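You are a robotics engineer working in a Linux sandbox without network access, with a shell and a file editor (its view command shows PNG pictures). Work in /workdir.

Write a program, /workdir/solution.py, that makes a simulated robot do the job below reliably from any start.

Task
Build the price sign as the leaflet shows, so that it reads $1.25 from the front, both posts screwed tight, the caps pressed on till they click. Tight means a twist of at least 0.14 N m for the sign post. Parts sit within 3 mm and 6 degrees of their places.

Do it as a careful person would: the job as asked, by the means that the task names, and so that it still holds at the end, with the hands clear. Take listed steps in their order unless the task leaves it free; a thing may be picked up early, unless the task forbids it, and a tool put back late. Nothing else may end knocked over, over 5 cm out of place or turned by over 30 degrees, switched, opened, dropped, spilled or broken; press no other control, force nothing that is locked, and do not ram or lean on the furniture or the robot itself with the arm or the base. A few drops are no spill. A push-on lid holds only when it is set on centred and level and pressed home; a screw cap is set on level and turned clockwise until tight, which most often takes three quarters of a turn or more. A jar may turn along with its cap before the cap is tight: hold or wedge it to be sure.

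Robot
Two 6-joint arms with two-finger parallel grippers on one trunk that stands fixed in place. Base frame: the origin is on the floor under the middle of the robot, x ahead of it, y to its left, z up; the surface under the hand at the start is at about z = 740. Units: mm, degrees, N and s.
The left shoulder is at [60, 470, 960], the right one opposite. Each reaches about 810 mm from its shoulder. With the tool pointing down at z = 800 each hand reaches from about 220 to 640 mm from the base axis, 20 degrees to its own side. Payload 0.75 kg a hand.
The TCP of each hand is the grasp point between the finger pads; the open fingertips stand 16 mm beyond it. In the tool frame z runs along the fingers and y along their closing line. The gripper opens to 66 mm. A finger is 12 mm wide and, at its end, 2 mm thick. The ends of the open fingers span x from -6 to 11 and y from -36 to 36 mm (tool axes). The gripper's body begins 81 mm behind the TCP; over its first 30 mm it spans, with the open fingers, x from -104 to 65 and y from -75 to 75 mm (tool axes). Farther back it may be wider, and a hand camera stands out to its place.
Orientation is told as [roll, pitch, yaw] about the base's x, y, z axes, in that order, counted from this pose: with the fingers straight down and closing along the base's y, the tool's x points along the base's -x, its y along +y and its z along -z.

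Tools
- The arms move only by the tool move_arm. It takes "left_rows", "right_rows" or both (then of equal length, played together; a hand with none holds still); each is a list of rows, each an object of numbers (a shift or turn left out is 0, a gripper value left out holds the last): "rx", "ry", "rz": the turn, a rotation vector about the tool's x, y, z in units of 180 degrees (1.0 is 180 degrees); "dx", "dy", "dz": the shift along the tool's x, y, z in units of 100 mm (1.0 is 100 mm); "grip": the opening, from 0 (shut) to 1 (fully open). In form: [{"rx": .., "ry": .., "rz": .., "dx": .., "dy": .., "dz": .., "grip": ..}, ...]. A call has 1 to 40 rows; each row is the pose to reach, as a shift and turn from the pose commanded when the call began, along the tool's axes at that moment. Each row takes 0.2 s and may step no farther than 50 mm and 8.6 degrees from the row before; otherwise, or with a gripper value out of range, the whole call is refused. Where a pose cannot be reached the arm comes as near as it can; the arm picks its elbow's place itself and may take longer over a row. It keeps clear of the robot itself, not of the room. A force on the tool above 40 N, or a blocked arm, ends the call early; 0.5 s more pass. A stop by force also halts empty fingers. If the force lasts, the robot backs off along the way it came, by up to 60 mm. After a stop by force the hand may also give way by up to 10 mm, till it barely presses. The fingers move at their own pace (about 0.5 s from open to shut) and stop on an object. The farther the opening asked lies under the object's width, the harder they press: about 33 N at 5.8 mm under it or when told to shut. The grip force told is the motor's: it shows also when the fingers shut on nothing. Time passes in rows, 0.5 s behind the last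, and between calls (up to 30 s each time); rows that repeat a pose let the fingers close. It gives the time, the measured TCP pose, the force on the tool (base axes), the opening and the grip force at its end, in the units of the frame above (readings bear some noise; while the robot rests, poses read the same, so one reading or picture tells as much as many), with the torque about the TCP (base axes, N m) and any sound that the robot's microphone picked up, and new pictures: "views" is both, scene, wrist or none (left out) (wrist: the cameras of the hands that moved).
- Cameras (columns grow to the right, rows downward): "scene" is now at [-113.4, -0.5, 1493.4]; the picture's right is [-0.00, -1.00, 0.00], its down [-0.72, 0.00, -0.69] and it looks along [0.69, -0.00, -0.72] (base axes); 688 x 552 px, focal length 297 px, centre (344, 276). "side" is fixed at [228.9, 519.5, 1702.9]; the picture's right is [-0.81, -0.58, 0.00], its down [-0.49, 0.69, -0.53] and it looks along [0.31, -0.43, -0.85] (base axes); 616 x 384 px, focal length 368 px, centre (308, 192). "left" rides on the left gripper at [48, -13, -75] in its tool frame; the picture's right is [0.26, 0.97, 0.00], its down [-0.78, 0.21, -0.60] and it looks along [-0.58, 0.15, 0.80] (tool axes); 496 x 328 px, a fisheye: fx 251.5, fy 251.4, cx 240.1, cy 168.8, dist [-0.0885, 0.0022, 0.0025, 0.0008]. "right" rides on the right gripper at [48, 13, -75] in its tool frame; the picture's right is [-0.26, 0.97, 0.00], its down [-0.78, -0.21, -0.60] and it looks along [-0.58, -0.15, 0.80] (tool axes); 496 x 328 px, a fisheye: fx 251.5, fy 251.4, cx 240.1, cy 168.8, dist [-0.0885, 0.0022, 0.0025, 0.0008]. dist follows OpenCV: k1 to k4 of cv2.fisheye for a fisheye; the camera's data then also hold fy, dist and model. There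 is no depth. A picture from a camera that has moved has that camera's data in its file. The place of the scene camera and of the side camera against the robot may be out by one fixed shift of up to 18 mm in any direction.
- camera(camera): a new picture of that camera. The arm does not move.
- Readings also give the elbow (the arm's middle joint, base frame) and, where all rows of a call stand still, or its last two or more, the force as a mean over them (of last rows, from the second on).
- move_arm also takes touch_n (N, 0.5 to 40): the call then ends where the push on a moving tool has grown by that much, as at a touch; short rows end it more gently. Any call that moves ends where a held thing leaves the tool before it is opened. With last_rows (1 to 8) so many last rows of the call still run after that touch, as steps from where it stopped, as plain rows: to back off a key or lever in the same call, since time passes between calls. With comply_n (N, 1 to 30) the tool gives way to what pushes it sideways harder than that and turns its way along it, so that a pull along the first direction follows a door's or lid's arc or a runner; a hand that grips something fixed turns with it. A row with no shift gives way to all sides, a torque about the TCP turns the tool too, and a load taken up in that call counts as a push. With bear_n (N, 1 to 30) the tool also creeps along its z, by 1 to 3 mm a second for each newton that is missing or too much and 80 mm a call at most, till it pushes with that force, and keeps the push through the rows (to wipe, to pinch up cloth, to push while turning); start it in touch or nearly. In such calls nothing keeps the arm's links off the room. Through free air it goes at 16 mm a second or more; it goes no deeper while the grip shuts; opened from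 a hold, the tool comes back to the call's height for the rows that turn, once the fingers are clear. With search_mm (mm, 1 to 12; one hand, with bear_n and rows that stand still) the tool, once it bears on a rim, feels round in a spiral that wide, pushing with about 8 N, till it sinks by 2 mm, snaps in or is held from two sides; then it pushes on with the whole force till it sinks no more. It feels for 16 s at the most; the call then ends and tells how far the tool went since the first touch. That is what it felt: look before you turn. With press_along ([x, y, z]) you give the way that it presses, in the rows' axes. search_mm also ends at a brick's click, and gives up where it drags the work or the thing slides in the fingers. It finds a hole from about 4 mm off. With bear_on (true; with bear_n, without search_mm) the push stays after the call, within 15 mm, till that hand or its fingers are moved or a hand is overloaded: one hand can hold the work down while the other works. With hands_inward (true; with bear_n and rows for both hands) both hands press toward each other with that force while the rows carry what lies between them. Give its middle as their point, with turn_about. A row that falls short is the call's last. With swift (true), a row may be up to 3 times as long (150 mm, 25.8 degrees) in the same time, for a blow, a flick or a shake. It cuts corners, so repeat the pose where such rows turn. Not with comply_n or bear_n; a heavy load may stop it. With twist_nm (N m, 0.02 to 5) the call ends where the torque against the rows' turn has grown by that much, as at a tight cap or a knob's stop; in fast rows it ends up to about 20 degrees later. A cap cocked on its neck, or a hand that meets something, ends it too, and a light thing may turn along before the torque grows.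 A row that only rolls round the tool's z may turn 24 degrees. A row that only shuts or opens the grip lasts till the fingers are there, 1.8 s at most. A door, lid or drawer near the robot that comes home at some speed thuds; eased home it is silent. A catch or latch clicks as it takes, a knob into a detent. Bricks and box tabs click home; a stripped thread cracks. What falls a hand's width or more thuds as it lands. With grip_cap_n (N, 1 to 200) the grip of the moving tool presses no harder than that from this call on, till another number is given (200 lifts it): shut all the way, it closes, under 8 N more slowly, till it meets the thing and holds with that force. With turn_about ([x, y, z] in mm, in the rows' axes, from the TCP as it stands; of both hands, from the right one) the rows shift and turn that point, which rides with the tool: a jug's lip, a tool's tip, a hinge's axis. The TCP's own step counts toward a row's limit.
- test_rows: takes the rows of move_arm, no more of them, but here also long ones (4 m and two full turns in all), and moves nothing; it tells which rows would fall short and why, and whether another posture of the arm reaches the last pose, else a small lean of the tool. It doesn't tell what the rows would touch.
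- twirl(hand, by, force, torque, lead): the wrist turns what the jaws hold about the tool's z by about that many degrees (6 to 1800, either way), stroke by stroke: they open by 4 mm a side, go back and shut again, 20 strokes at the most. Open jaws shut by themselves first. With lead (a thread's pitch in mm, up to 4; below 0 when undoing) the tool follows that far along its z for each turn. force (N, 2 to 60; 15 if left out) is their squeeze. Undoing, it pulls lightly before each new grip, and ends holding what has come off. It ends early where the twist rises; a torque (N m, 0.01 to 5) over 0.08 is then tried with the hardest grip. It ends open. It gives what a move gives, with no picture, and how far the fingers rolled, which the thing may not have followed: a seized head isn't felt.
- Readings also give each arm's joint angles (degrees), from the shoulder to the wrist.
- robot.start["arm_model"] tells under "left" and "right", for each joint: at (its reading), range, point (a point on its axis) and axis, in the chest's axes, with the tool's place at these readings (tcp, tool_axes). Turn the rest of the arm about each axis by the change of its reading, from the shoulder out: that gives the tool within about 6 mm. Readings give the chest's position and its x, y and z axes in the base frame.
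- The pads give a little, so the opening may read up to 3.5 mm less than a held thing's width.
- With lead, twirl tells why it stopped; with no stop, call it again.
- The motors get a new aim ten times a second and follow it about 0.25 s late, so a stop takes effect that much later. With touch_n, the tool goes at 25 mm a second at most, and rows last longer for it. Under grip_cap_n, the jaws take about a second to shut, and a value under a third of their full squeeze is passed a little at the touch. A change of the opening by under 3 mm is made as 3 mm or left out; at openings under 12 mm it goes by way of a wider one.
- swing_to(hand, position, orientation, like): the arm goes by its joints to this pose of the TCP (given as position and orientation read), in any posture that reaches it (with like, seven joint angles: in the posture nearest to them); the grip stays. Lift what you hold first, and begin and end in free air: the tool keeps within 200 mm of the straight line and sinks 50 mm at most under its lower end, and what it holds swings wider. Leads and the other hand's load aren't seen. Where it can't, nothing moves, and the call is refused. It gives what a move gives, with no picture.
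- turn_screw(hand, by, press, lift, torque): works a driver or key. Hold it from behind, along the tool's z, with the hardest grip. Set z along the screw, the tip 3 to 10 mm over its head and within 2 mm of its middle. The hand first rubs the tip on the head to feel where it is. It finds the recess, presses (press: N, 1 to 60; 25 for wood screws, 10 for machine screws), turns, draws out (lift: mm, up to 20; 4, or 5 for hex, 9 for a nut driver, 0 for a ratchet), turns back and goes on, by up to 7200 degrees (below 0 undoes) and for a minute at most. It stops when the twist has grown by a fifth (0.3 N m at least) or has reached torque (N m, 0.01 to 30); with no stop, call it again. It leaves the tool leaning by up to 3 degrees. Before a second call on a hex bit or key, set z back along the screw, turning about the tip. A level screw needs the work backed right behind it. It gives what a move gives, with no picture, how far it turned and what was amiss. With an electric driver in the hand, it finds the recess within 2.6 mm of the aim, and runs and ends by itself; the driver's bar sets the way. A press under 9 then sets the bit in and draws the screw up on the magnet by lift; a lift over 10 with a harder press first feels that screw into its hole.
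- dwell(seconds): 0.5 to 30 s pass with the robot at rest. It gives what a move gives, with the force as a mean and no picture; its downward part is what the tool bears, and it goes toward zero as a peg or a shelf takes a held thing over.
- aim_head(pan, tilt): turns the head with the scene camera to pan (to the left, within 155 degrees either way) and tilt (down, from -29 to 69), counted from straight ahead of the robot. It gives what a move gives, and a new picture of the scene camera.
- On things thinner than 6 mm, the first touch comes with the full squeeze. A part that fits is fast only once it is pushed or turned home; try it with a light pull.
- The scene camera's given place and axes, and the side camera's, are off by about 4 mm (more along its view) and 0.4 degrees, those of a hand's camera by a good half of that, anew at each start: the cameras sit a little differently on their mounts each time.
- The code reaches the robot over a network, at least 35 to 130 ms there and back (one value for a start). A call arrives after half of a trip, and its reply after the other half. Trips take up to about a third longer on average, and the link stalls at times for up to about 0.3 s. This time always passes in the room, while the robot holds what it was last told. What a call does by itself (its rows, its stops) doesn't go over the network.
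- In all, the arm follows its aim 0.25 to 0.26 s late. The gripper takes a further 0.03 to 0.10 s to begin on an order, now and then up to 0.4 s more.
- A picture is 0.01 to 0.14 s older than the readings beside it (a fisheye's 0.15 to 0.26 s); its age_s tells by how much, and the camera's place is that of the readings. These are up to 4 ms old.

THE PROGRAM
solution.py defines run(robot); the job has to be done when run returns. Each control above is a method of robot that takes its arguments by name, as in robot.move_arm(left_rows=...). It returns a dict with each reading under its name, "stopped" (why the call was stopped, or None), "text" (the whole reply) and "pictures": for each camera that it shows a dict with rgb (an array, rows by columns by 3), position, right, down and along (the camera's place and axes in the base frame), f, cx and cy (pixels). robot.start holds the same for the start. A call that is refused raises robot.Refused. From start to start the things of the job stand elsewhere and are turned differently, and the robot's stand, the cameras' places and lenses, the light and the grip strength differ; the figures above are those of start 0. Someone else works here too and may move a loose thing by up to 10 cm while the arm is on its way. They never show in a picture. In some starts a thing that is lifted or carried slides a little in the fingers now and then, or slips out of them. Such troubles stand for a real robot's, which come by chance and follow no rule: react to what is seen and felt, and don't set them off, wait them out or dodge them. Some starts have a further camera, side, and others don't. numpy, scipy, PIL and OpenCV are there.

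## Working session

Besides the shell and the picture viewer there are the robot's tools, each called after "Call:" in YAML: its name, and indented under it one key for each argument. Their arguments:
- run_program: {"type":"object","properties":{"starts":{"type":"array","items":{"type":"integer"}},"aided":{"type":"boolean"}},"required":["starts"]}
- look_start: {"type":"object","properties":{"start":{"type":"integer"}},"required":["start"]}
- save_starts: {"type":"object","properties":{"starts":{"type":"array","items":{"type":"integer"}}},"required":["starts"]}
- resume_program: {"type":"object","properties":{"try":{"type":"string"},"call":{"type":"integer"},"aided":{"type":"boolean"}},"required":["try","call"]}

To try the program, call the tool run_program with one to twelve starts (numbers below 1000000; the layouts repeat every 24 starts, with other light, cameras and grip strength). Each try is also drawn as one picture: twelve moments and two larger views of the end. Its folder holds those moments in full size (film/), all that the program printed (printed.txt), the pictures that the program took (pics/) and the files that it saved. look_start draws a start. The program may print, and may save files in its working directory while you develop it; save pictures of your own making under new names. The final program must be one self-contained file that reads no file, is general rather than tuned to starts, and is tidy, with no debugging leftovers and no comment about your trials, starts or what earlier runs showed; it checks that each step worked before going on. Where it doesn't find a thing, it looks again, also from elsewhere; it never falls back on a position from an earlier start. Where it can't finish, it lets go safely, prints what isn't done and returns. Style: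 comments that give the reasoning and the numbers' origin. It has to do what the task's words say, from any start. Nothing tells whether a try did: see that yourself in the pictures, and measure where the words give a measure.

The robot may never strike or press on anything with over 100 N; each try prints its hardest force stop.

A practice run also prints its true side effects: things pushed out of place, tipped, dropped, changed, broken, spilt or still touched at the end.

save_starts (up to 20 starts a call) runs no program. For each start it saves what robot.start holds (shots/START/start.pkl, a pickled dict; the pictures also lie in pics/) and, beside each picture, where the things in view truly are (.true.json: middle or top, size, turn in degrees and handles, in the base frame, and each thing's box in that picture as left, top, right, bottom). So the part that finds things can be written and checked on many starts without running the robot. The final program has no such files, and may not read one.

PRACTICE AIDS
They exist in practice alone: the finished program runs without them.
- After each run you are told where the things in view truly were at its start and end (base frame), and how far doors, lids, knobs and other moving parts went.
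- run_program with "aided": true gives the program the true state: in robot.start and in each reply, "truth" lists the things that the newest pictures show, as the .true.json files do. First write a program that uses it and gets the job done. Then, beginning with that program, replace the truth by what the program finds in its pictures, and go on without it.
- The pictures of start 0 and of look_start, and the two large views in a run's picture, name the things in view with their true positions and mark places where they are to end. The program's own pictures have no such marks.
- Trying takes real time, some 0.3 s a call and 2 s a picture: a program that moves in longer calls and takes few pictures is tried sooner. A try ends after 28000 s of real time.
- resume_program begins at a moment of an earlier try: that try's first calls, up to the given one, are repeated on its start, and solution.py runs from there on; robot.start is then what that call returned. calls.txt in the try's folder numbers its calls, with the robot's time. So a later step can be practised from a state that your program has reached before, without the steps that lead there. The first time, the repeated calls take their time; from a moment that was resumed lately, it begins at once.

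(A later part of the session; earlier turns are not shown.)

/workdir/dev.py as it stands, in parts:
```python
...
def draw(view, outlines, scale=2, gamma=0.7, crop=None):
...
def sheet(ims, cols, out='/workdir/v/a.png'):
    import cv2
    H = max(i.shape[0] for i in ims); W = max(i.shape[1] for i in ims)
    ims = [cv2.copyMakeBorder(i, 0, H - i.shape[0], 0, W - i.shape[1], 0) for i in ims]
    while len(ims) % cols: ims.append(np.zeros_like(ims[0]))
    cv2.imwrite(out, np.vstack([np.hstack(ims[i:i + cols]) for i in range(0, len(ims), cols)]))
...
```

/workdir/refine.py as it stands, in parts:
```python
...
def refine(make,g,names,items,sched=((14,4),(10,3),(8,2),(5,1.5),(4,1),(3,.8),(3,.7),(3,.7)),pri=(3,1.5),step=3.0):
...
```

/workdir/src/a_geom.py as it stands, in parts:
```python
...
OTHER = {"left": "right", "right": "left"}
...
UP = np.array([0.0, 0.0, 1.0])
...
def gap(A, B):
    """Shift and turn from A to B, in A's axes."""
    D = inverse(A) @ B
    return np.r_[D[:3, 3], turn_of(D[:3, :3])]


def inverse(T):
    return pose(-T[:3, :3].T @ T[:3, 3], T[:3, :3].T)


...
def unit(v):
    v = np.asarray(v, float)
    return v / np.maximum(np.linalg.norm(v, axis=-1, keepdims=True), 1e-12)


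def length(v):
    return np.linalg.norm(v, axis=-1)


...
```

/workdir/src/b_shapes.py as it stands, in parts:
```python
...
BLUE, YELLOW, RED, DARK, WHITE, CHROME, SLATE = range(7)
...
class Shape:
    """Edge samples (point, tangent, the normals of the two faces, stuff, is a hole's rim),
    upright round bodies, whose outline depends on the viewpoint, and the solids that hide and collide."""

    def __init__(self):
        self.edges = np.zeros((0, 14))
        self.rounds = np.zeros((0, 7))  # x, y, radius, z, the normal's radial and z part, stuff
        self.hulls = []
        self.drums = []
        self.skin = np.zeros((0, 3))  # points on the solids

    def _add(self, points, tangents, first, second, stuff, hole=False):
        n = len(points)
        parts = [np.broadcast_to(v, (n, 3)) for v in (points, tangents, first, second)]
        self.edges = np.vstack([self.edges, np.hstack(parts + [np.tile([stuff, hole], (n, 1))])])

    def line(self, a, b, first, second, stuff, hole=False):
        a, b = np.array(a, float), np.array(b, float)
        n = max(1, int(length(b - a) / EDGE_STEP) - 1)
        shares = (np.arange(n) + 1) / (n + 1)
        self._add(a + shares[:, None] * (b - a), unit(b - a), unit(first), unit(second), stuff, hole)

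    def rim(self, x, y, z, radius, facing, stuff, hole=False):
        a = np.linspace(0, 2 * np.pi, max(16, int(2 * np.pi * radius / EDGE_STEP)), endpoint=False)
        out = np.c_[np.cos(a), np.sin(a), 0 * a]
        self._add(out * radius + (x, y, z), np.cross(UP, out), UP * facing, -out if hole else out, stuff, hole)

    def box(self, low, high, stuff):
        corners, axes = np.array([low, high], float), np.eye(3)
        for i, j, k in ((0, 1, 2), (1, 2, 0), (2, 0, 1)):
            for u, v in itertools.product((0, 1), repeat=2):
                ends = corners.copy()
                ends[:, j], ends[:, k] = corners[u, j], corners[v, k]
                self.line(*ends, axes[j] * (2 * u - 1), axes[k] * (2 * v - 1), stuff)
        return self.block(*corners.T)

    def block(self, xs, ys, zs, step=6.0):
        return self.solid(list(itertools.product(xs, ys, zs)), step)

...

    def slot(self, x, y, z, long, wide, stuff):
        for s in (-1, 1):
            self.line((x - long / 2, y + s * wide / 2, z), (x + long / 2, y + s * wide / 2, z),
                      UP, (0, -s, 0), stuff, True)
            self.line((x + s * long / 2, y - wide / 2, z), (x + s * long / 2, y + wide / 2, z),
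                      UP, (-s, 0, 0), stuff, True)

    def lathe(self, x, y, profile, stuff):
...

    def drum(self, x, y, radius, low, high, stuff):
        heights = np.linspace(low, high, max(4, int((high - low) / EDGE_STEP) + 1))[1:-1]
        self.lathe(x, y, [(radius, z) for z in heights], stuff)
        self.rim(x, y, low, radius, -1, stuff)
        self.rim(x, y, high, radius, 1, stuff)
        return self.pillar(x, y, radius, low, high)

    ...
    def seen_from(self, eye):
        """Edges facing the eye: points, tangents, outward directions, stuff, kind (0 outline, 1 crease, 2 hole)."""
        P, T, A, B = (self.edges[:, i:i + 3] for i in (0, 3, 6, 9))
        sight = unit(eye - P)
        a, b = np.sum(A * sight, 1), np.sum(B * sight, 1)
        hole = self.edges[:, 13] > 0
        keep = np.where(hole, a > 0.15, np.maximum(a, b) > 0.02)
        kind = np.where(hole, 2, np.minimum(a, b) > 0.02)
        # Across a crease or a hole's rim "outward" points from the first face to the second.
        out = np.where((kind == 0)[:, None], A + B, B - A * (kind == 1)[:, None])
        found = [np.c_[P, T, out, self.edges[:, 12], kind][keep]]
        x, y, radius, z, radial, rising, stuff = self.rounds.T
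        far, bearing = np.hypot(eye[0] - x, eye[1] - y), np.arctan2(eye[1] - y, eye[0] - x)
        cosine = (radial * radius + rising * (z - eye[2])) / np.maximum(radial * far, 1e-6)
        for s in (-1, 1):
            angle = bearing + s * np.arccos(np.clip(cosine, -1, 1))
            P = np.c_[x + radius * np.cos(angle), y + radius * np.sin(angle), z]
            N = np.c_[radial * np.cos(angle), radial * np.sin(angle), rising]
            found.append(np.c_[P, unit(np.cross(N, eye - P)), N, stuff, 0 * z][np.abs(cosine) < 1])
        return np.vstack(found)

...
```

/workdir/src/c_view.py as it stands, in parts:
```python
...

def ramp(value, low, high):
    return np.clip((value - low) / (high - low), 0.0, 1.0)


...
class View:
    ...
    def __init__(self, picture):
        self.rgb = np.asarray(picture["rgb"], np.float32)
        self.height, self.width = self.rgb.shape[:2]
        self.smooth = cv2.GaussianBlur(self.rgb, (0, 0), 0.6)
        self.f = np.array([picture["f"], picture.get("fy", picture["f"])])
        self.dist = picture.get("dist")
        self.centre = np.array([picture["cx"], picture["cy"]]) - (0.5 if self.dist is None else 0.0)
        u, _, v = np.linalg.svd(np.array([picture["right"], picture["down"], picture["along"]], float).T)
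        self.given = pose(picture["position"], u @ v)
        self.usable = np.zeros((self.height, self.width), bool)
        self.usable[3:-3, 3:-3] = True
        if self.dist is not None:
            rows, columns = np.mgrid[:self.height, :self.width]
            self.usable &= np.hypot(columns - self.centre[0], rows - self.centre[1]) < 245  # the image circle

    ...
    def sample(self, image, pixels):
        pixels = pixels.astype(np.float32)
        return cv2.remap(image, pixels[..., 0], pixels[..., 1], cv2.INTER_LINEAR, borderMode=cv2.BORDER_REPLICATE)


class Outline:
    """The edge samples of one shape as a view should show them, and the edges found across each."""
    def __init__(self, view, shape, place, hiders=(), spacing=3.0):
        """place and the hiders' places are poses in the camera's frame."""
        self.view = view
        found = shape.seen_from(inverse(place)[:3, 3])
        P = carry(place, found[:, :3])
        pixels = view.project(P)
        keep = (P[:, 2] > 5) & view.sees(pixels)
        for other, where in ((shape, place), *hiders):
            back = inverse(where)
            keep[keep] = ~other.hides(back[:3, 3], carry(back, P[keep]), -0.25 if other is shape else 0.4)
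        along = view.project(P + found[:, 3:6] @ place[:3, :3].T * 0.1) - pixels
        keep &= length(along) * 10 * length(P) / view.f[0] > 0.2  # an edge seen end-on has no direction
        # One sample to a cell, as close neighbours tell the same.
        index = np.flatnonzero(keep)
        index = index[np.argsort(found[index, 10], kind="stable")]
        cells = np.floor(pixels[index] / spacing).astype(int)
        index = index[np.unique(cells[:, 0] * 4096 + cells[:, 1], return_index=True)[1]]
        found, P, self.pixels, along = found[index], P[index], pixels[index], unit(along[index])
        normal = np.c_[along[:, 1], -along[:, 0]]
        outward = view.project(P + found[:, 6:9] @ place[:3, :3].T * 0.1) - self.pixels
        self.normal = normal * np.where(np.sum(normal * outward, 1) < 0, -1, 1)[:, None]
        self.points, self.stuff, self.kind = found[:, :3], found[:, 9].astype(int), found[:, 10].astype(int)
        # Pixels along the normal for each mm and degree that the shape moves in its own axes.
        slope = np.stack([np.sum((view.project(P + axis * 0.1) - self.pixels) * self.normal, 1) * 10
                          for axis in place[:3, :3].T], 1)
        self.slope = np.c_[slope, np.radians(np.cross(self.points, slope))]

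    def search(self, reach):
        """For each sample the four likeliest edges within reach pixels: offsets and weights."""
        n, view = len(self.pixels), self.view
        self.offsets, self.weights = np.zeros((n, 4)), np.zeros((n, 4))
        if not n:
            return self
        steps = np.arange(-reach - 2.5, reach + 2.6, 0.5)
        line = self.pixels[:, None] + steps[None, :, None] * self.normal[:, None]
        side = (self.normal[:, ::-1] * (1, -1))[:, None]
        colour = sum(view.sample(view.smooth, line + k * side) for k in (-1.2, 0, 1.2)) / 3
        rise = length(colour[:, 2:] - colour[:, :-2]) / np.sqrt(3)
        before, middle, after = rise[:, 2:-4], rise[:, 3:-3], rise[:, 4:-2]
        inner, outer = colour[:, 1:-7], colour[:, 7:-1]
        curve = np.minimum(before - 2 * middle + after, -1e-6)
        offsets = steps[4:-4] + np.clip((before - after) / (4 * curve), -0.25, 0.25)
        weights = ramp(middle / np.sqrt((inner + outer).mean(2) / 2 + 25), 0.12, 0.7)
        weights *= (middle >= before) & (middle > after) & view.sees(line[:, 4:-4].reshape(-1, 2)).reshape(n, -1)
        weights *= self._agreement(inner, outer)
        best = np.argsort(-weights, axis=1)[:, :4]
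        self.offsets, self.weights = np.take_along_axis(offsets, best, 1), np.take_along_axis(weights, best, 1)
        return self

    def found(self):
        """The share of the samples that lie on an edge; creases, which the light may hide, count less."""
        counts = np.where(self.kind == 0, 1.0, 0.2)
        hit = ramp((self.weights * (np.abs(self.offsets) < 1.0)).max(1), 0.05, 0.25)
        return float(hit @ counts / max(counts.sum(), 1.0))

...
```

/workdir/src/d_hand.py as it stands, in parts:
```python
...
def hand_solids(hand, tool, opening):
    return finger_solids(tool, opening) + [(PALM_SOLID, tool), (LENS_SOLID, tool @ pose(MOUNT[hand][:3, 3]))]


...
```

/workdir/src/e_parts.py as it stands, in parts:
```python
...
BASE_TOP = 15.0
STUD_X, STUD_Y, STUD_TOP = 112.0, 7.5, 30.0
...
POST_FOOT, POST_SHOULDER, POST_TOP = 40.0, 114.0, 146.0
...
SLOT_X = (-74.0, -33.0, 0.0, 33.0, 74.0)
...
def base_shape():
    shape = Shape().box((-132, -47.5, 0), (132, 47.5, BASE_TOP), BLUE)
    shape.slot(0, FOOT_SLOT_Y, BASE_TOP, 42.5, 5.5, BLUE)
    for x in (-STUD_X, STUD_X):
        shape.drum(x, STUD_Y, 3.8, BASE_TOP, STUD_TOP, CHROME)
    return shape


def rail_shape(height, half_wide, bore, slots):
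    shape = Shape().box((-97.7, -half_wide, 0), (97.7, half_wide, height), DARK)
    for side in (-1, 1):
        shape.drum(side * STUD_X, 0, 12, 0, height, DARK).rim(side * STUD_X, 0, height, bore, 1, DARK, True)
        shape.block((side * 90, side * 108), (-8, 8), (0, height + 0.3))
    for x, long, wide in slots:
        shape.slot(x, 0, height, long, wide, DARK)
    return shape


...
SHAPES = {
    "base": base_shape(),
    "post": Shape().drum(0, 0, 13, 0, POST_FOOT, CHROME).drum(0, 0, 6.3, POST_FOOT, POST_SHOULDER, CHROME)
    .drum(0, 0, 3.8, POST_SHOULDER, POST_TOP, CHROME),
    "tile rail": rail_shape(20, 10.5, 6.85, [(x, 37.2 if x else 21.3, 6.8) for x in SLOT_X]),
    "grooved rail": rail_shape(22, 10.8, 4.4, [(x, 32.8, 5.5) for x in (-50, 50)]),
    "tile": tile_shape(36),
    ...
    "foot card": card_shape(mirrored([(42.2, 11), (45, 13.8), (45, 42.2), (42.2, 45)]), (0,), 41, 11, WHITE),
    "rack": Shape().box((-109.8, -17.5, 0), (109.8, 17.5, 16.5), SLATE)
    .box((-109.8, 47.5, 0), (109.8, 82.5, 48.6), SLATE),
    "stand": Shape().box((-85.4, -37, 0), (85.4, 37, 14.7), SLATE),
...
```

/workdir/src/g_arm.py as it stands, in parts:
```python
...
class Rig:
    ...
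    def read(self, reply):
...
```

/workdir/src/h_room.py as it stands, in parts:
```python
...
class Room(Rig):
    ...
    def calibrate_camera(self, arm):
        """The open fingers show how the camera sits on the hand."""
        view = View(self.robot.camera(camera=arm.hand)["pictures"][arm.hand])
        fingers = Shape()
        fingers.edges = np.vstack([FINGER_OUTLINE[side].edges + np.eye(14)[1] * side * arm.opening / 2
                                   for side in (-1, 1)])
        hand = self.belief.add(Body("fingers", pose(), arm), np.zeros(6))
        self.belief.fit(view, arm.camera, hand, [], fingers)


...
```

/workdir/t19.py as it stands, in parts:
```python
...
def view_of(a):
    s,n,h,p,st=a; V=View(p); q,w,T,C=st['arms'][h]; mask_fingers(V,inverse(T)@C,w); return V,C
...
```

View /workdir/v/a.png

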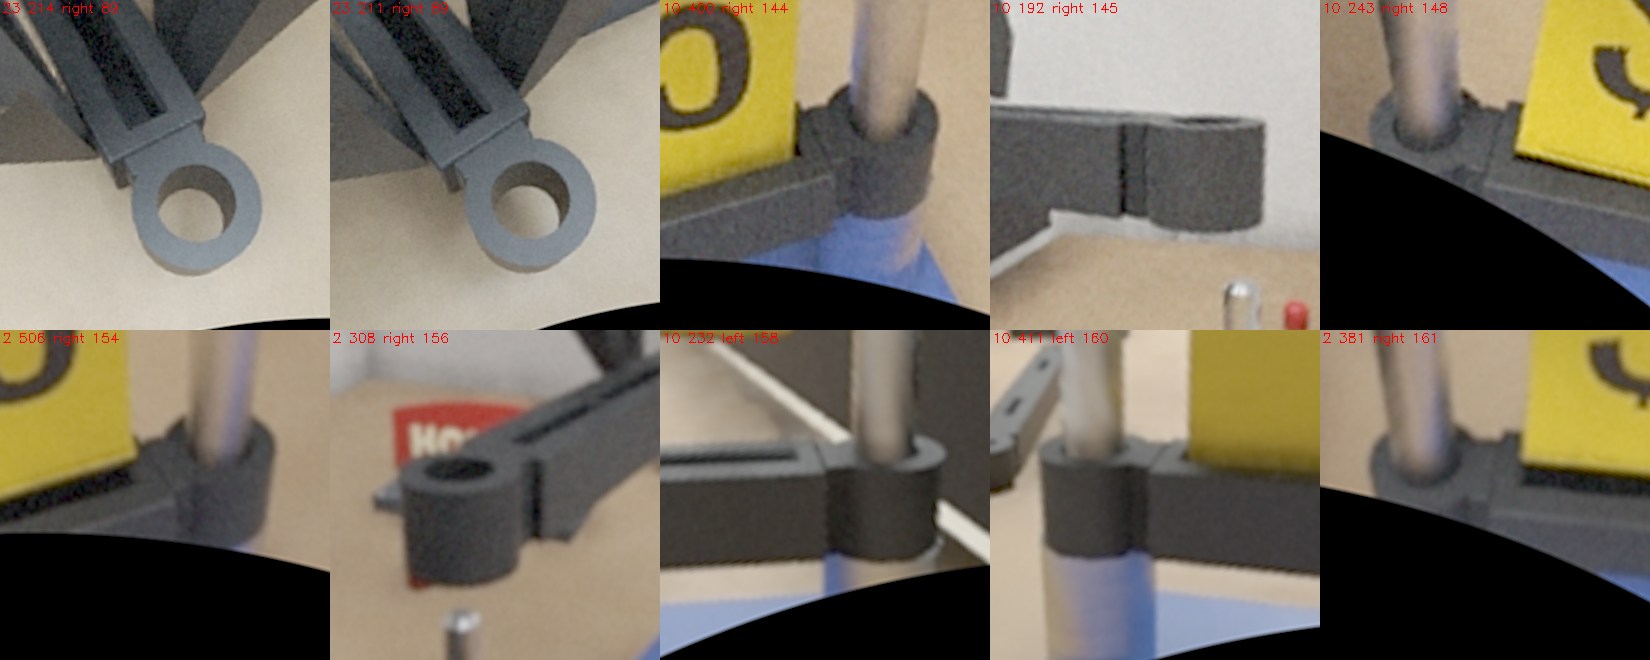

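```bash
cd /workdir && cat > t20.py <<'E'
from t19 import *
def items_of(kind,far=210,most=40,minn=60,seed=0,cond=lambda a,T:True):
    out=[]; seen=[]
    for a in A:
        st=a[4]
        for k,T,lost in st['bodies']:
            if k!=kind or not cond(a,T): continue
            C=st['arms'][a[2]][3]; pl=inverse(C)@T
            if length(pl[:3,3])>far: continue
            if any(s==a[0] and length(gap(p,pl))<25 for s,p in seen): continue
            V,C=view_of(a); o=OTHER[a[2]]; q,w,To,Co=st['arms'][o]
            hid=[(SHAPES[k2],inverse(C)@T2) for k2,T2,_ in st['bodies'] if T2 is not T]+[(s,inverse(C)@t) for s,t in hand_solids(o,To,w)[:3]]
            ol=Outline(V,SHAPES[k],pl,hid).search(3)
            if len(ol.pixels)>minn and ol.found()>.5: out.append([V,pl,hid]); seen.append((a[0],pl))
    np.random.default_rng(seed).shuffle(out); return out[:most]
def mk_rail(g,low):
    h=g['h']; S=Shape().box((-g['L'],-g['W'],0),(g['L'],g['W'],h),DARK)
    for side in (-1,1):
        S.drum(side*STUD_X,0,g['R'],0,h,DARK).rim(side*STUD_X,0,h,g['bore'],1,DARK,True); S.block((side*90,side*108),(-8,8),(0,h+.3))
    for x,l in ([(-g['x2'],g['l']),(-g['x1'],g['l']),(0,g['l0']),(g['x1'],g['l']),(g['x2'],g['l'])] if low else [(-g['x1'],g['l']),(g['x1'],g['l'])]): S.slot(x,0,h,l,g['w'],DARK)
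    return S
if __name__=='__main__':
    it=items_of('tile rail'); print(len(it))
    g,OO=refine(lambda g:mk_rail(g,1),dict(h=20,L=97.7,W=10.5,R=12,bore=6.85,x1=33,x2=74,l=38.2,l0=22.3,w=8),'h L W R bore x1 x2 l l0 w'.split(),it,sched=((5,1.5),(4,1),(3,.8),(3,.7),(3,.7)))
    o=sorted(range(len(it)),key=lambda i:-len(OO[i].pixels))[:2]; sheet([draw(it[i][0],[OO[i]],gamma=.5) for i in o],2)
    it=items_of('grooved rail'); print(len(it))
    g,OO=refine(lambda g:mk_rail(g,0),dict(h=22,L=97.7,W=10.8,R=12,bore=4.4,x1=50,l=32.8,w=5.5),'h L W R bore x1 l w'.split(),it,sched=((5,1.5),(4,1),(3,.8),(3,.7),(3,.7)))
E
time python t20.py; python - <<'E'
import json,glob
for t in json.load(open(glob.glob('/workdir/shots/0/pics/*scene*.true.json')[0])) if isinstance(json.load(open(glob.glob('/workdir/shots/0/pics/*scene*.true.json')[0])),list) else json.load(open(glob.glob('/workdir/shots/0/pics/*scene*.true.json')[0]))['things']:
    print({k:v for k,v in t.items() if k in('name','size','centre')})
E
```

```text
38
rms 0.49 found 0.80 {'h': '19.31+-0.04', 'L': '97.83+-0.08', 'W': '10.77+-0.02', 'R': '11.91+-0.04', 'bore': '7.04+-0.05', 'x1': '32.69+-0.06', 'x2': '73.36+-0.11', 'l': '37.31+-0.10', 'l0': '21.72+-0.12', 'w': '7.35+-0.02'}
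12
rms 0.45 found 0.88 {'h': '23.68+-0.88', 'L': '98.92+-0.45', 'W': '10.77+-0.04', 'R': '11.75+-0.07', 'bore': '4.06+-0.11', 'x1': '48.18+-0.18', 'l': '30.43+-0.33', 'w': '5.27+-0.04'}
{'name': 'sign base', 'centre': [586.0, 107.0, 755.0], 'size': [264.0, 95.0, 30.0]}
{'name': 'tile rail', 'centre': [343.0, 66.0, 750.0], 'size': [248.0, 24.0, 20.0]}
{'name': 'five tile', 'centre': [588.0, -112.0, 780.0], 'size': [36.0, 6.0, 72.0]}
{'name': 'dollar tile', 'centre': [588.0, -216.0, 780.0], 'size': [36.0, 6.0, 72.0]}
{'name': 'point tile', 'centre': [588.0, -268.0, 780.0], 'size': [20.0, 6.0, 72.0]}
{'name': 'two tile', 'centre': [653.0, -138.0, 812.0], 'size': [36.0, 6.0, 72.0]}
{'name': 'one tile', 'centre': [653.0, -242.0, 812.0], 'size': [36.0, 6.0, 72.0]}
{'name': 'grooved rail', 'centre': [499.0, -236.0, 751.0], 'size': [248.0, 24.0, 22.0]}
{'name': 'red header card', 'centre': [660.0, 370.0, 786.0], 'size': [190.0, 4.0, 81.0]}
{'name': 'white foot card', 'centre': [616.0, 370.0, 767.0], 'size': [90.0, 4.0, 45.0]}
{'name': 'sign post', 'centre': [408.0, 303.0, 813.0], 'size': [26.0, 26.0, 146.0]}
{'name': 'sign post', 'centre': [424.0, 236.0, 813.0], 'size': [26.0, 26.0, 146.0]}
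{'name': 'post cap', 'centre': [432.0, 460.0, 751.0], 'size': [20.0, 20.0, 22.0]}
{'name': 'post cap', 'centre': [532.0, 443.0, 751.0], 'size': [20.0, 20.0, 22.0]}
{'name': 'divider', 'centre': [513.0, -585.0, 773.0], 'size': [112.0, 4.0, 58.0]}
{'name': 'divider', 'centre': [513.0, -545.0, 773.0], 'size': [112.0, 4.0, 58.0]}
real	0m12.330s
user	0m18.384s
sys	0m1.428s
```

View /workdir/v/a.png

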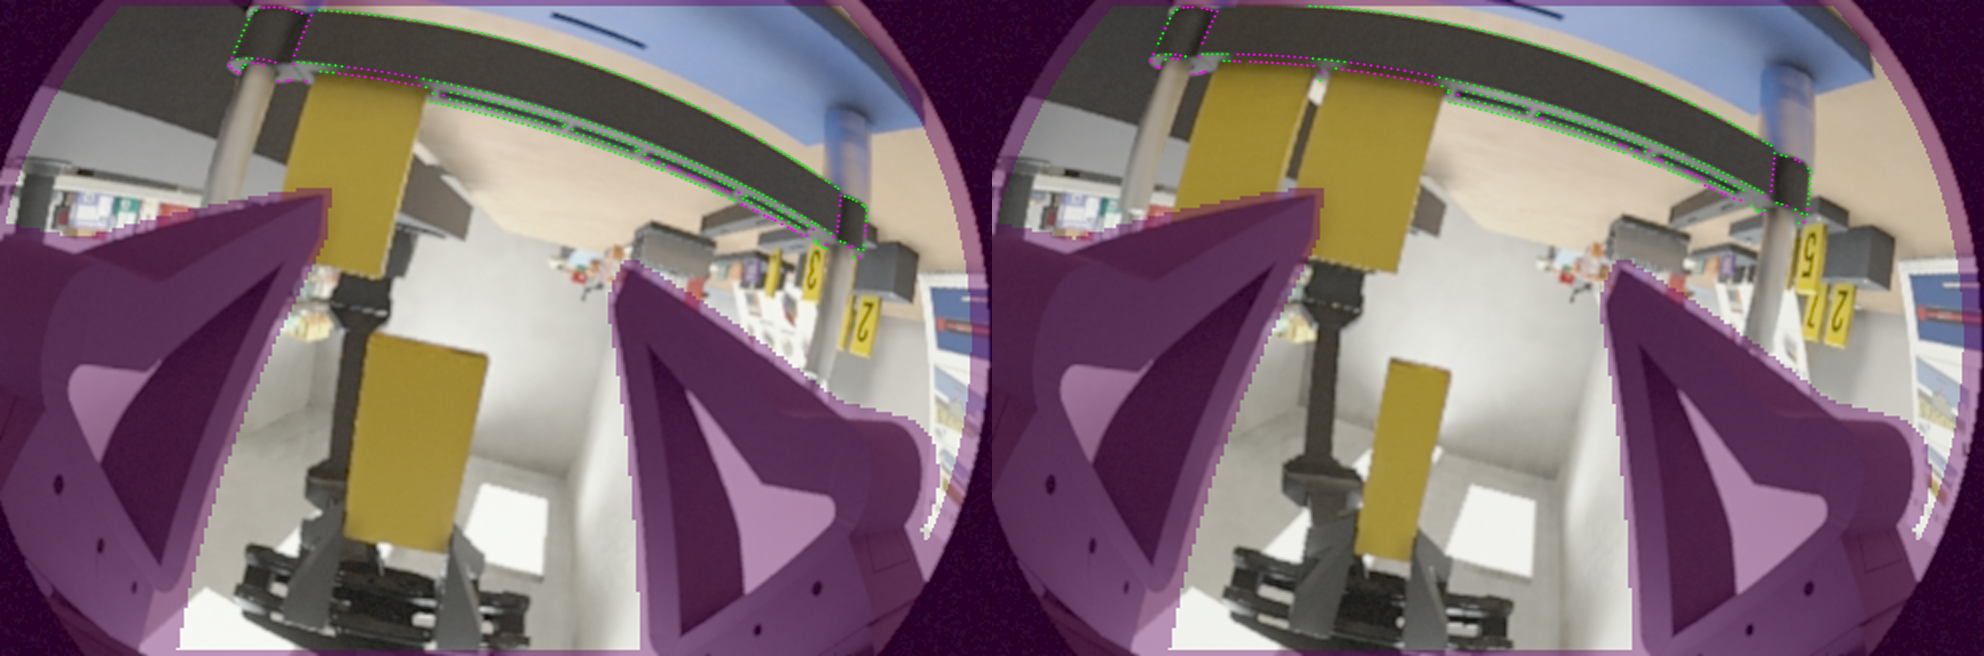

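```bash
cd /workdir && python - <<'E'
import re
p='src/b_shapes.py'; s=open(p).read()
s=s.replace('''    """Edge samples (point, tangent, the normals of the two faces, stuff, is a hole's rim),''','''    """Edge samples (point, tangent, the normals of the two faces, stuff, is a hole's rim, rounding),''')
s=s.replace("self.edges = np.zeros((0, 14))","self.edges = np.zeros((0, 15))")
s=s.replace('''stuff, hole=False):
        n = len(points)''','''stuff, hole=False, rounding=0.0):
        n = len(points)''')
s=s.replace("np.tile([stuff, hole], (n, 1))","np.tile([stuff, hole, rounding], (n, 1))")
s=s.replace("def line(self, a, b, first, second, stuff, hole=False):","def line(self, a, b, first, second, stuff, hole=False, rounding=0.0):")
s=s.replace("unit(first), unit(second), stuff, hole)","unit(first), unit(second), stuff, hole, rounding)")
s=s.replace("def rim(self, x, y, z, radius, facing, stuff, hole=False):","def rim(self, x, y, z, radius, facing, stuff, hole=False, rounding=0.0):")
s=s.replace("-out if hole else out, stuff, hole)","-out if hole else out, stuff, hole,\n                  rounding)")
s=s.replace("def box(self, low, high, stuff):","def box(self, low, high, stuff, rounding=0.0):")
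s=s.replace("axes[k] * (2 * v - 1), stuff)","axes[k] * (2 * v - 1), stuff, False, rounding)")
s=s.replace('''    def slot(self, x, y, z, long, wide, stuff):
        for s in (-1, 1):
            self.line((x - long / 2, y + s * wide / 2, z), (x + long / 2, y + s * wide / 2, z),
                      UP, (0, -s, 0), stuff, True)
            self.line((x + s * long / 2, y - wide / 2, z), (x + s * long / 2, y + wide / 2, z),
                      UP, (-s, 0, 0), stuff, True)
''','''    def slot(self, x, y, z, long, wide, stuff):
        """Only its long sides: the chamfered ends seem to move with the light."""
        for s in (-1, 1):
            self.line((x - long / 2, y + s * wide / 2, z), (x + long / 2, y + s * wide / 2, z),
                      UP, (0, -s, 0), stuff, True)
''')
s=s.replace('''    def drum(self, x, y, radius, low, high, stuff):''','''    def drum(self, x, y, radius, low, high, stuff, rounding=0.0):''')
s=s.replace("self.rim(x, y, high, radius, 1, stuff)\n        return","self.rim(x, y, high, radius, 1, stuff, False, rounding)\n        return")
s=s.replace('''        found = [np.c_[P, T, out,''','''        # On a rounded edge the outline lies where the sight line grazes it.
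        grazed = unit(np.cross(T, sight))
        grazed = np.where((kind == 0)[:, None], grazed * np.sign(np.sum(grazed * out, 1))[:, None], unit(A + B))
        P = P + self.edges[:, 14:] * (grazed - A - B)
        found = [np.c_[P, T, out,''')
open(p,'w').write(s)
p='src/h_room.py'; s=open(p).read(); s=s.replace("np.eye(14)[1]","np.eye(15)[1]"); open(p,'w').write(s)
p='src/c_view.py'; s=open(p).read()
s=s.replace("-0.25 if other is shape else 0.4)","-0.25 - 0.7 * shape.edges[:, 14].max() if other is shape else 0.4)"); open(p,'w').write(s)
E
cat > t21.py <<'E'
from t20 import *
def mk_rail(g,low):
    h=g['h']; S=Shape().box((-g['L'],-g['W'],0),(g['L'],g['W'],h),DARK,g['ro'])
    for side in (-1,1):
        S.drum(side*STUD_X,0,g['R'],0,g['hb'],DARK).rim(side*STUD_X,0,g['hb'],g['bore'],1,DARK,True); S.block((side*90,side*108),(-8,8),(0,h+.3))
    for x,l in ([(x,37 if x else 21) for x in SLOT_X] if low else [(-50,30),(50,30)]): S.slot(x,0,h,l,g['w'],DARK)
    return S
sch=((5,1.5),(4,1),(3,.8),(3,.7),(3,.7))
it=items_of('tile rail'); print(len(it))
refine(lambda g:mk_rail(g,1),dict(h=20,hb=20,L=97.7,W=10.8,R=12,bore=6.85,w=7.4,ro=.6),'h hb L W R bore w ro'.split(),it,sched=sch)
it=items_of('grooved rail',300); print(len(it))
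refine(lambda g:mk_rail(g,0),dict(h=22,hb=22,L=97.7,W=10.8,R=12,bore=4.4,w=5.5,ro=.6),'h hb L W R bore w ro'.split(),it,sched=sch)
def mk_base(g):
    S=Shape().box((-g['L'],-g['W'],0),(g['L'],g['W'],g['h']),BLUE,g['ro']); S.slot(0,g['sy'],g['h'],42,g['w'],BLUE)
    for x in (-g['sx'],g['sx']): S.drum(x,g['y'],g['r'],g['h'],g['top'],CHROME,g['sro'])
    return S
it=items_of('base',230,60); print(len(it))
refine(mk_base,dict(L=132,W=47.5,h=15,ro=.6,sy=-32.5,w=5.5,sx=112,y=7.5,r=3.8,top=30,sro=.5),'W h ro sy w sx y r top sro'.split(),it,sched=sch)
it=items_of('tile',200,50,40); print(len(it))
refine(lambda g:Shape().box((-g['W'],-g['t'],0),(g['W'],g['t'],72),YELLOW,g['ro']),dict(W=18,t=3,ro=.5),'W t ro'.split(),it,sched=sch)
it=items_of('post',230,50,40); print(len(it))
refine(lambda g:Shape().drum(0,0,13,0,g['h1'],CHROME,g['ro1']).drum(0,0,g['r2'],g['h1'],g['h2'],CHROME).drum(0,0,g['r3'],g['h2'],146,CHROME,g['ro3']),dict(h1=40,r2=6.3,h2=114,r3=3.8,ro1=.5,ro3=.5),'h1 r2 h2 r3 ro1 ro3'.split(),it,sched=sch)
it=items_of('rack',260,40,60); print(len(it))
refine(lambda g:Shape().box((-g['L'],-g['W'],0),(g['L'],g['W'],g['h']),SLATE,g['ro']).box((-g['L'],65-g['W'],0),(g['L'],65+g['W'],g['h2']),SLATE,g['ro']),dict(L=109.8,W=17.5,h=16.5,h2=48.6,ro=.5),'L W h h2 ro'.split(),it,sched=sch)
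E
time python t21.py
```

```text
38
rms 0.47 found 0.78 {'h': '19.18+-0.06', 'hb': '19.61+-0.07', 'L': '98.06+-0.07', 'W': '10.58+-0.03', 'R': '11.78+-0.04', 'bore': '6.89+-0.04', 'w': '7.22+-0.03', 'ro': '-0.42+-0.09'}
26
rms 0.37 found 0.81 {'h': '20.51+-0.16', 'hb': '21.59+-0.14', 'L': '97.67+-0.19', 'W': '10.62+-0.05', 'R': '11.84+-0.06', 'bore': '4.20+-0.10', 'w': '5.30+-0.04', 'ro': '-1.79+-0.15'}
60
rms 0.27 found 0.86 {'W': '47.44+-0.09', 'h': '15.42+-0.11', 'ro': '1.25+-0.16', 'sy': '-32.58+-0.09', 'w': '5.83+-0.07', 'sx': '112.21+-0.07', 'y': '7.57+-0.06', 'r': '3.71+-0.03', 'top': '30.15+-0.15', 'sro': '2.86+-0.20'}
37
rms 0.26 found 0.82 {'W': '18.06+-0.05', 't': '3.50+-0.08', 'ro': '1.91+-0.30'}
50
rms 0.42 found 0.81 {'h1': '40.48+-0.10', 'r2': '6.48+-0.02', 'h2': '114.52+-0.09', 'r3': '3.85+-0.02', 'ro1': '0.44+-0.15', 'ro3': '-0.32+-0.19'}
26
rms 0.22 found 0.88 {'L': '109.60+-0.16', 'W': '17.54+-0.16', 'h': '16.28+-0.30', 'h2': '48.00+-0.30', 'ro': '-0.74+-0.56'}
real	0m44.411s
user	1m11.987s
sys	0m2.857s
```

```bash
cd /workdir && cat > t22.py <<'E'
from t20 import *
import refine as RF, t19, t20
def mk_rail(g,low):
    h=g['h']; S=Shape().box((-g['L'],-g['W'],0),(g['L'],g['W'],h),DARK)
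    for side in (-1,1):
        S.drum(side*STUD_X,0,g['R'],0,g['hb'],DARK).rim(side*STUD_X,0,g['hb'],g['bore'],1,DARK,True); S.block((side*90,side*108),(-8,8),(0,h+.3))
    for x,l in ([(x,37 if x else 21) for x in SLOT_X] if low else [(-50,30),(50,30)]): S.slot(x,0,h,l,g['w'],DARK)
    return S
sch=((5,1.5),(4,1),(3,.8),(3,.7))
s0=Outline.search
def search(self,reach):
    s0(self,reach)
    if not len(self.pixels) or P==1: return self
    # relocate each edge at the half-way level in linear light
    st=np.arange(-2.5,2.51,.25); side=(self.normal[:,::-1]*(1,-1))[:,None]
    for j in range(2):
        line=self.pixels[:,None]+(self.offsets[:,j,None]+st)[...,None]*self.normal[:,None]
        if not hasattr(self.view,'lin') or self.view.P!=P: self.view.lin=cv2.GaussianBlur((self.view.rgb/255)**P,(0,0),.6); self.view.P=P
        c=sum(self.view.sample(self.view.lin,line+k*side) for k in(-1.2,0,1.2)); r=length(c[:,4:]-c[:,:-4]); r=r[:,4:-4]; x=st[6:-6]
        i=np.clip(r.argmax(1),1,len(x)-2); k=np.arange(len(i)); a,b,d=r[k,i-1],r[k,i],r[k,i+1]
        self.offsets[:,j]+=x[i]+np.clip((a-d)/(2*np.minimum(a-2*b+d,-1e-9)),-.5,.5)*.25
    return self
Outline.search=search; P=1
it0=items_of('tile rail'); it1=items_of('tile',200,40,40); it2=items_of('post',230,40,40)
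for P in (1,1.5,2.2):
    print(P)
    refine(lambda g:mk_rail(g,1),dict(h=20,hb=20,L=97.7,W=10.8,R=12,bore=6.85,w=7.4),'h hb L W R bore w'.split(),[list(i) for i in it0],sched=sch)
    refine(lambda g:Shape().box((-g['W'],-g['t'],0),(g['W'],g['t'],72),YELLOW),dict(W=18,t=3),'W t'.split(),[list(i) for i in it1],sched=sch)
    refine(lambda g:Shape().drum(0,0,g['r1'],0,g['h1'],CHROME).drum(0,0,g['r2'],g['h1'],g['h2'],CHROME).drum(0,0,g['r3'],g['h2'],146,CHROME),dict(r1=13,h1=40,r2=6.3,h2=114,r3=3.8),'r1 h1 r2 h2 r3'.split(),[list(i) for i in it2],sched=sch)
E
time python t22.py
```

```text
1
rms 0.48 found 0.79 {'h': '19.30+-0.05', 'hb': '19.74+-0.07', 'L': '98.10+-0.08', 'W': '10.69+-0.02', 'R': '11.75+-0.04', 'bore': '6.92+-0.04', 'w': '7.27+-0.03'}
rms 0.27 found 0.83 {'W': '17.95+-0.05', 't': '3.05+-0.04'}
rms 0.42 found 0.80 {'r1': '12.83+-0.03', 'h1': '40.27+-0.10', 'r2': '6.44+-0.02', 'h2': '114.17+-0.10', 'r3': '3.86+-0.02'}
1.5
rms 0.48 found 0.79 {'h': '19.53+-0.05', 'hb': '19.94+-0.07', 'L': '98.01+-0.08', 'W': '10.76+-0.02', 'R': '11.83+-0.04', 'bore': '7.07+-0.04', 'w': '7.61+-0.03'}
rms 0.27 found 0.82 {'W': '17.99+-0.05', 't': '3.01+-0.04'}
rms 0.41 found 0.80 {'r1': '12.85+-0.03', 'h1': '40.12+-0.10', 'r2': '6.47+-0.02', 'h2': '114.13+-0.10', 'r3': '3.89+-0.02'}
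2.2
rms 0.47 found 0.79 {'h': '19.74+-0.05', 'hb': '20.12+-0.07', 'L': '97.93+-0.08', 'W': '10.86+-0.02', 'R': '11.95+-0.04', 'bore': '7.19+-0.04', 'w': '7.89+-0.03'}
rms 0.29 found 0.82 {'W': '17.99+-0.05', 't': '2.97+-0.04'}
rms 0.41 found 0.80 {'r1': '12.87+-0.03', 'h1': '40.00+-0.10', 'r2': '6.51+-0.02', 'h2': '114.14+-0.10', 'r3': '3.93+-0.02'}
real	0m40.539s
user	1m1.328s
sys	0m4.870s
```

```bash
cd /workdir && python - <<'E'
p='src/b_shapes.py'; s=open(p).read()
s=s.replace(", is a hole's rim, rounding),",", is a hole's rim),").replace("np.zeros((0, 15))","np.zeros((0, 14))").replace(", rounding=0.0","").replace("[stuff, hole, rounding]","[stuff, hole]").replace("stuff, hole, rounding)","stuff, hole)").replace("stuff, hole,\n                  rounding)","stuff, hole)").replace("stuff, False, rounding)","stuff)")
i=s.index("        # On a rounded edge"); j=s.index("        found = [np.c_[P, T, out,"); s=s[:i]+s[j:]
assert 'rounding' not in s
open(p,'w').write(s)
p='src/h_room.py'; s=open(p).read(); s=s.replace("np.eye(15)[1]","np.eye(14)[1]"); open(p,'w').write(s)
p='src/c_view.py'; s=open(p).read()
s=s.replace("-0.25 - 0.7 * shape.edges[:, 14].max() if","-0.25 if")
s=s.replace("        self.smooth = cv2.GaussianBlur(self.rgb, (0, 0), 0.6)\n","        # The lens blurs light, not pixel values, so edges lie true only with the gamma taken out.\n        self.light = cv2.GaussianBlur(self.rgb ** GAMMA, (0, 0), 0.6)\n")
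s=s.replace('''        colour = sum(view.sample(view.smooth, line + k * side) for k in (-1.2, 0, 1.2)) / 3
        rise = length(colour[:, 2:] - colour[:, :-2]) / np.sqrt(3)
        before, middle, after = rise[:, 2:-4], rise[:, 3:-3], rise[:, 4:-2]
        inner, outer = colour[:, 1:-7], colour[:, 7:-1]
''','''        light = sum(view.sample(view.light, line + k * side) for k in (-1.2, 0, 1.2)) / 3
        rise, colour = length(light[:, 2:] - light[:, :-2]), light ** (1 / GAMMA)
        before, middle, after = rise[:, 2:-4], rise[:, 3:-3], rise[:, 4:-2]
        inner, outer = colour[:, 1:-7], colour[:, 7:-1]
        contrast = length(colour[:, 5:-3] - colour[:, 3:-5]) / np.sqrt(3)
''')
s=s.replace("weights = ramp(middle / np.sqrt(","weights = ramp(contrast / np.sqrt(")
s=s.replace("def ramp(","GAMMA = 2.2\n\n\ndef ramp(",1)
open(p,'w').write(s)
E
cat > t21.py <<'E'
from t20 import *
def mk_rail(g,low):
    h=g['h']; S=Shape().box((-g['L'],-g['W'],0),(g['L'],g['W'],h),DARK)
    for side in (-1,1):
        S.drum(side*STUD_X,0,g['R'],0,g['hb'],DARK).rim(side*STUD_X,0,g['hb'],g['bore'],1,DARK,True); S.block((side*90,side*108),(-8,8),(0,h+.3))
    for x,l in ([(x,37 if x else 21) for x in SLOT_X] if low else [(-50,30),(50,30)]): S.slot(x,0,h,l,g['w'],DARK)
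    return S
sch=((5,1.5),(4,1),(3,.8),(3,.7))
it=items_of('tile rail'); print(len(it))
refine(lambda g:mk_rail(g,1),dict(h=20,hb=20,L=97.7,W=10.8,R=12,bore=7.2,w=7.9),'h hb L W R bore w'.split(),it,sched=sch)
it=items_of('grooved rail',300); print(len(it))
refine(lambda g:mk_rail(g,0),dict(h=22,hb=22,L=97.7,W=10.8,R=12,bore=4.4,w=5.5),'h hb L W R bore w'.split(),it,sched=sch)
def mk_base(g):
    S=Shape().box((-g['L'],-g['W'],0),(g['L'],g['W'],g['h']),BLUE); S.slot(0,g['sy'],g['h'],42,g['w'],BLUE)
    for x in (-g['sx'],g['sx']): S.drum(x,g['y'],g['r'],g['h'],g['top'],CHROME)
    return S
it=items_of('base',230,60); print(len(it))
refine(mk_base,dict(L=132,W=47.5,h=15,sy=-32.5,w=5.5,sx=112,y=7.5,r=3.8,top=30),'W h sy w sx y r top'.split(),it,sched=sch)
it=items_of('rack',260,40,60); print(len(it))
refine(lambda g:Shape().box((-g['L'],-g['W'],0),(g['L'],g['W'],g['h']),SLATE).box((-g['L'],65-g['W'],0),(g['L'],65+g['W'],g['h2']),SLATE),dict(L=109.8,W=17.5,h=16.5,h2=48.6),'L W h h2'.split(),it,sched=sch)
E
time python t21.py; python t19.py cap "(0,0,11)" 20; cp v/a.png v/b.png; ls runs/004_start5 | head
```

```text
38
rms 0.47 found 0.77 {'h': '19.67+-0.05', 'hb': '20.09+-0.07', 'L': '97.92+-0.08', 'W': '10.86+-0.03', 'R': '11.92+-0.04', 'bore': '7.16+-0.04', 'w': '8.31+-0.03'}
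26
rms 0.40 found 0.82 {'h': '21.56+-0.14', 'hb': '22.10+-0.14', 'L': '97.94+-0.20', 'W': '11.12+-0.05', 'R': '12.01+-0.06', 'bore': '4.64+-0.09', 'w': '5.98+-0.05'}
60
rms 0.31 found 0.85 {'W': '47.09+-0.08', 'h': '14.51+-0.09', 'sy': '-32.72+-0.07', 'w': '6.49+-0.07', 'sx': '112.47+-0.06', 'y': '7.66+-0.06', 'r': '3.40+-0.03', 'top': '28.24+-0.13'}
26
rms 0.21 found 0.88 {'L': '109.88+-0.11', 'W': '17.74+-0.03', 'h': '17.30+-0.09', 'h2': '49.09+-0.08'}
calls.txt
film
film.png
log.pkl
pics
printed.txt
solution.py
real	0m32.787s
user	0m53.596s
sys	0m3.146s
```

```bash
cd /workdir && python - <<'E'
p='src/e_parts.py'; s=open(p).read()
s=s.replace('''Shape().box((-132, -47.5, 0), (132, 47.5, BASE_TOP), BLUE)''','''Shape().box((-131.7, -47.2, 0), (131.7, 47.2, BASE_TOP - 0.4), BLUE)  # less its rounded edges''')
s=s.replace("42.5, 5.5, BLUE","42.5, 6.3, BLUE").replace("3.8, BASE_TOP, STUD_TOP, CHROME","3.6, BASE_TOP, STUD_TOP - 1, CHROME")
s=s.replace('''def rail_shape(height, half_wide, bore, slots):
    shape = Shape().box((-97.7, -half_wide, 0), (97.7, half_wide, height), DARK)''','''def rail_shape(height, bore, slots):
    shape = Shape().box((-98, -10.95, 0), (98, 10.95, height - 0.3), DARK)''')
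s=s.replace("rail_shape(20, 10.5, 6.85, [(x, 37.2 if x else 21.3, 6.8) for x in SLOT_X])","rail_shape(20, 7.2, [(x, 37 if x else 21, 8.2) for x in SLOT_X])")
s=s.replace("rail_shape(22, 10.8, 4.4, [(x, 32.8, 5.5) for x in (-50, 50)])","rail_shape(22, 4.65, [(x, 31, 6.0) for x in (-49, 49)])")
s=s.replace("drum(0, 0, 6.3,","drum(0, 0, 6.5,").replace(".drum(0, 0, 3.8, POST_SHOULDER",".drum(0, 0, 3.95, POST_SHOULDER")
s=s.replace('''box((-109.8, -17.5, 0), (109.8, 17.5, 16.5), SLATE)
    .box((-109.8, 47.5, 0), (109.8, 82.5, 48.6), SLATE)''','''box((-110, -17.7, 0), (110, 17.7, 17.2), SLATE).box((-110, 47.3, 0), (110, 82.7, 49), SLATE)''')
open(p,'w').write(s)
E
cat t15.py | head -30
```

```text
from dev import *; exec(source())
def moves(d):
    """yield (n, hand, cmd poses list, reply, prev reply, kw)"""
    L=[e for e in loadlog(d) if e[0]!='note']; cmd={}; prev=L[0][2]; out=[]
    for n,(name,kw,r) in enumerate(L):
        if name=='swing_to':
            cmd[kw['hand']]=pose(kw['position'],Rotation.from_euler('xyz',kw['orientation'],degrees=True).as_matrix()@DOWN)
        if name=='move_arm':
            h='left' if 'left_rows' in kw else 'right'
            C=[cmd[h]@nudge(np.array([w.get(k,0) for k in("dx","dy","dz","rx","ry","rz")])*sigmas(100.,180.)) for w in kw[h+'_rows']]
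            out.append((n,h,[cmd[h]]+C,r,prev,kw)); cmd[h]=read_pose(r,h) if r['stopped'] else C[-1]
        if 'left_position' in r: prev=r
    return out
if __name__=='__main__':
    for n,h,C,r,prev,kw in moves(sys.argv[1]):
        if int(sys.argv[2])<=n<=int(sys.argv[3]):
            q=joints(h,read_pose(r,h)); qc=joints(h,C[-1])
            print(n,h,len(C)-1,r[h+'_position'],r[h+'_orientation'],r[h+'_contact_force'],r[h+'_grip_width'],'q',q.round(0),'cmd-q-sag',qc-q-sag(h,q))
```

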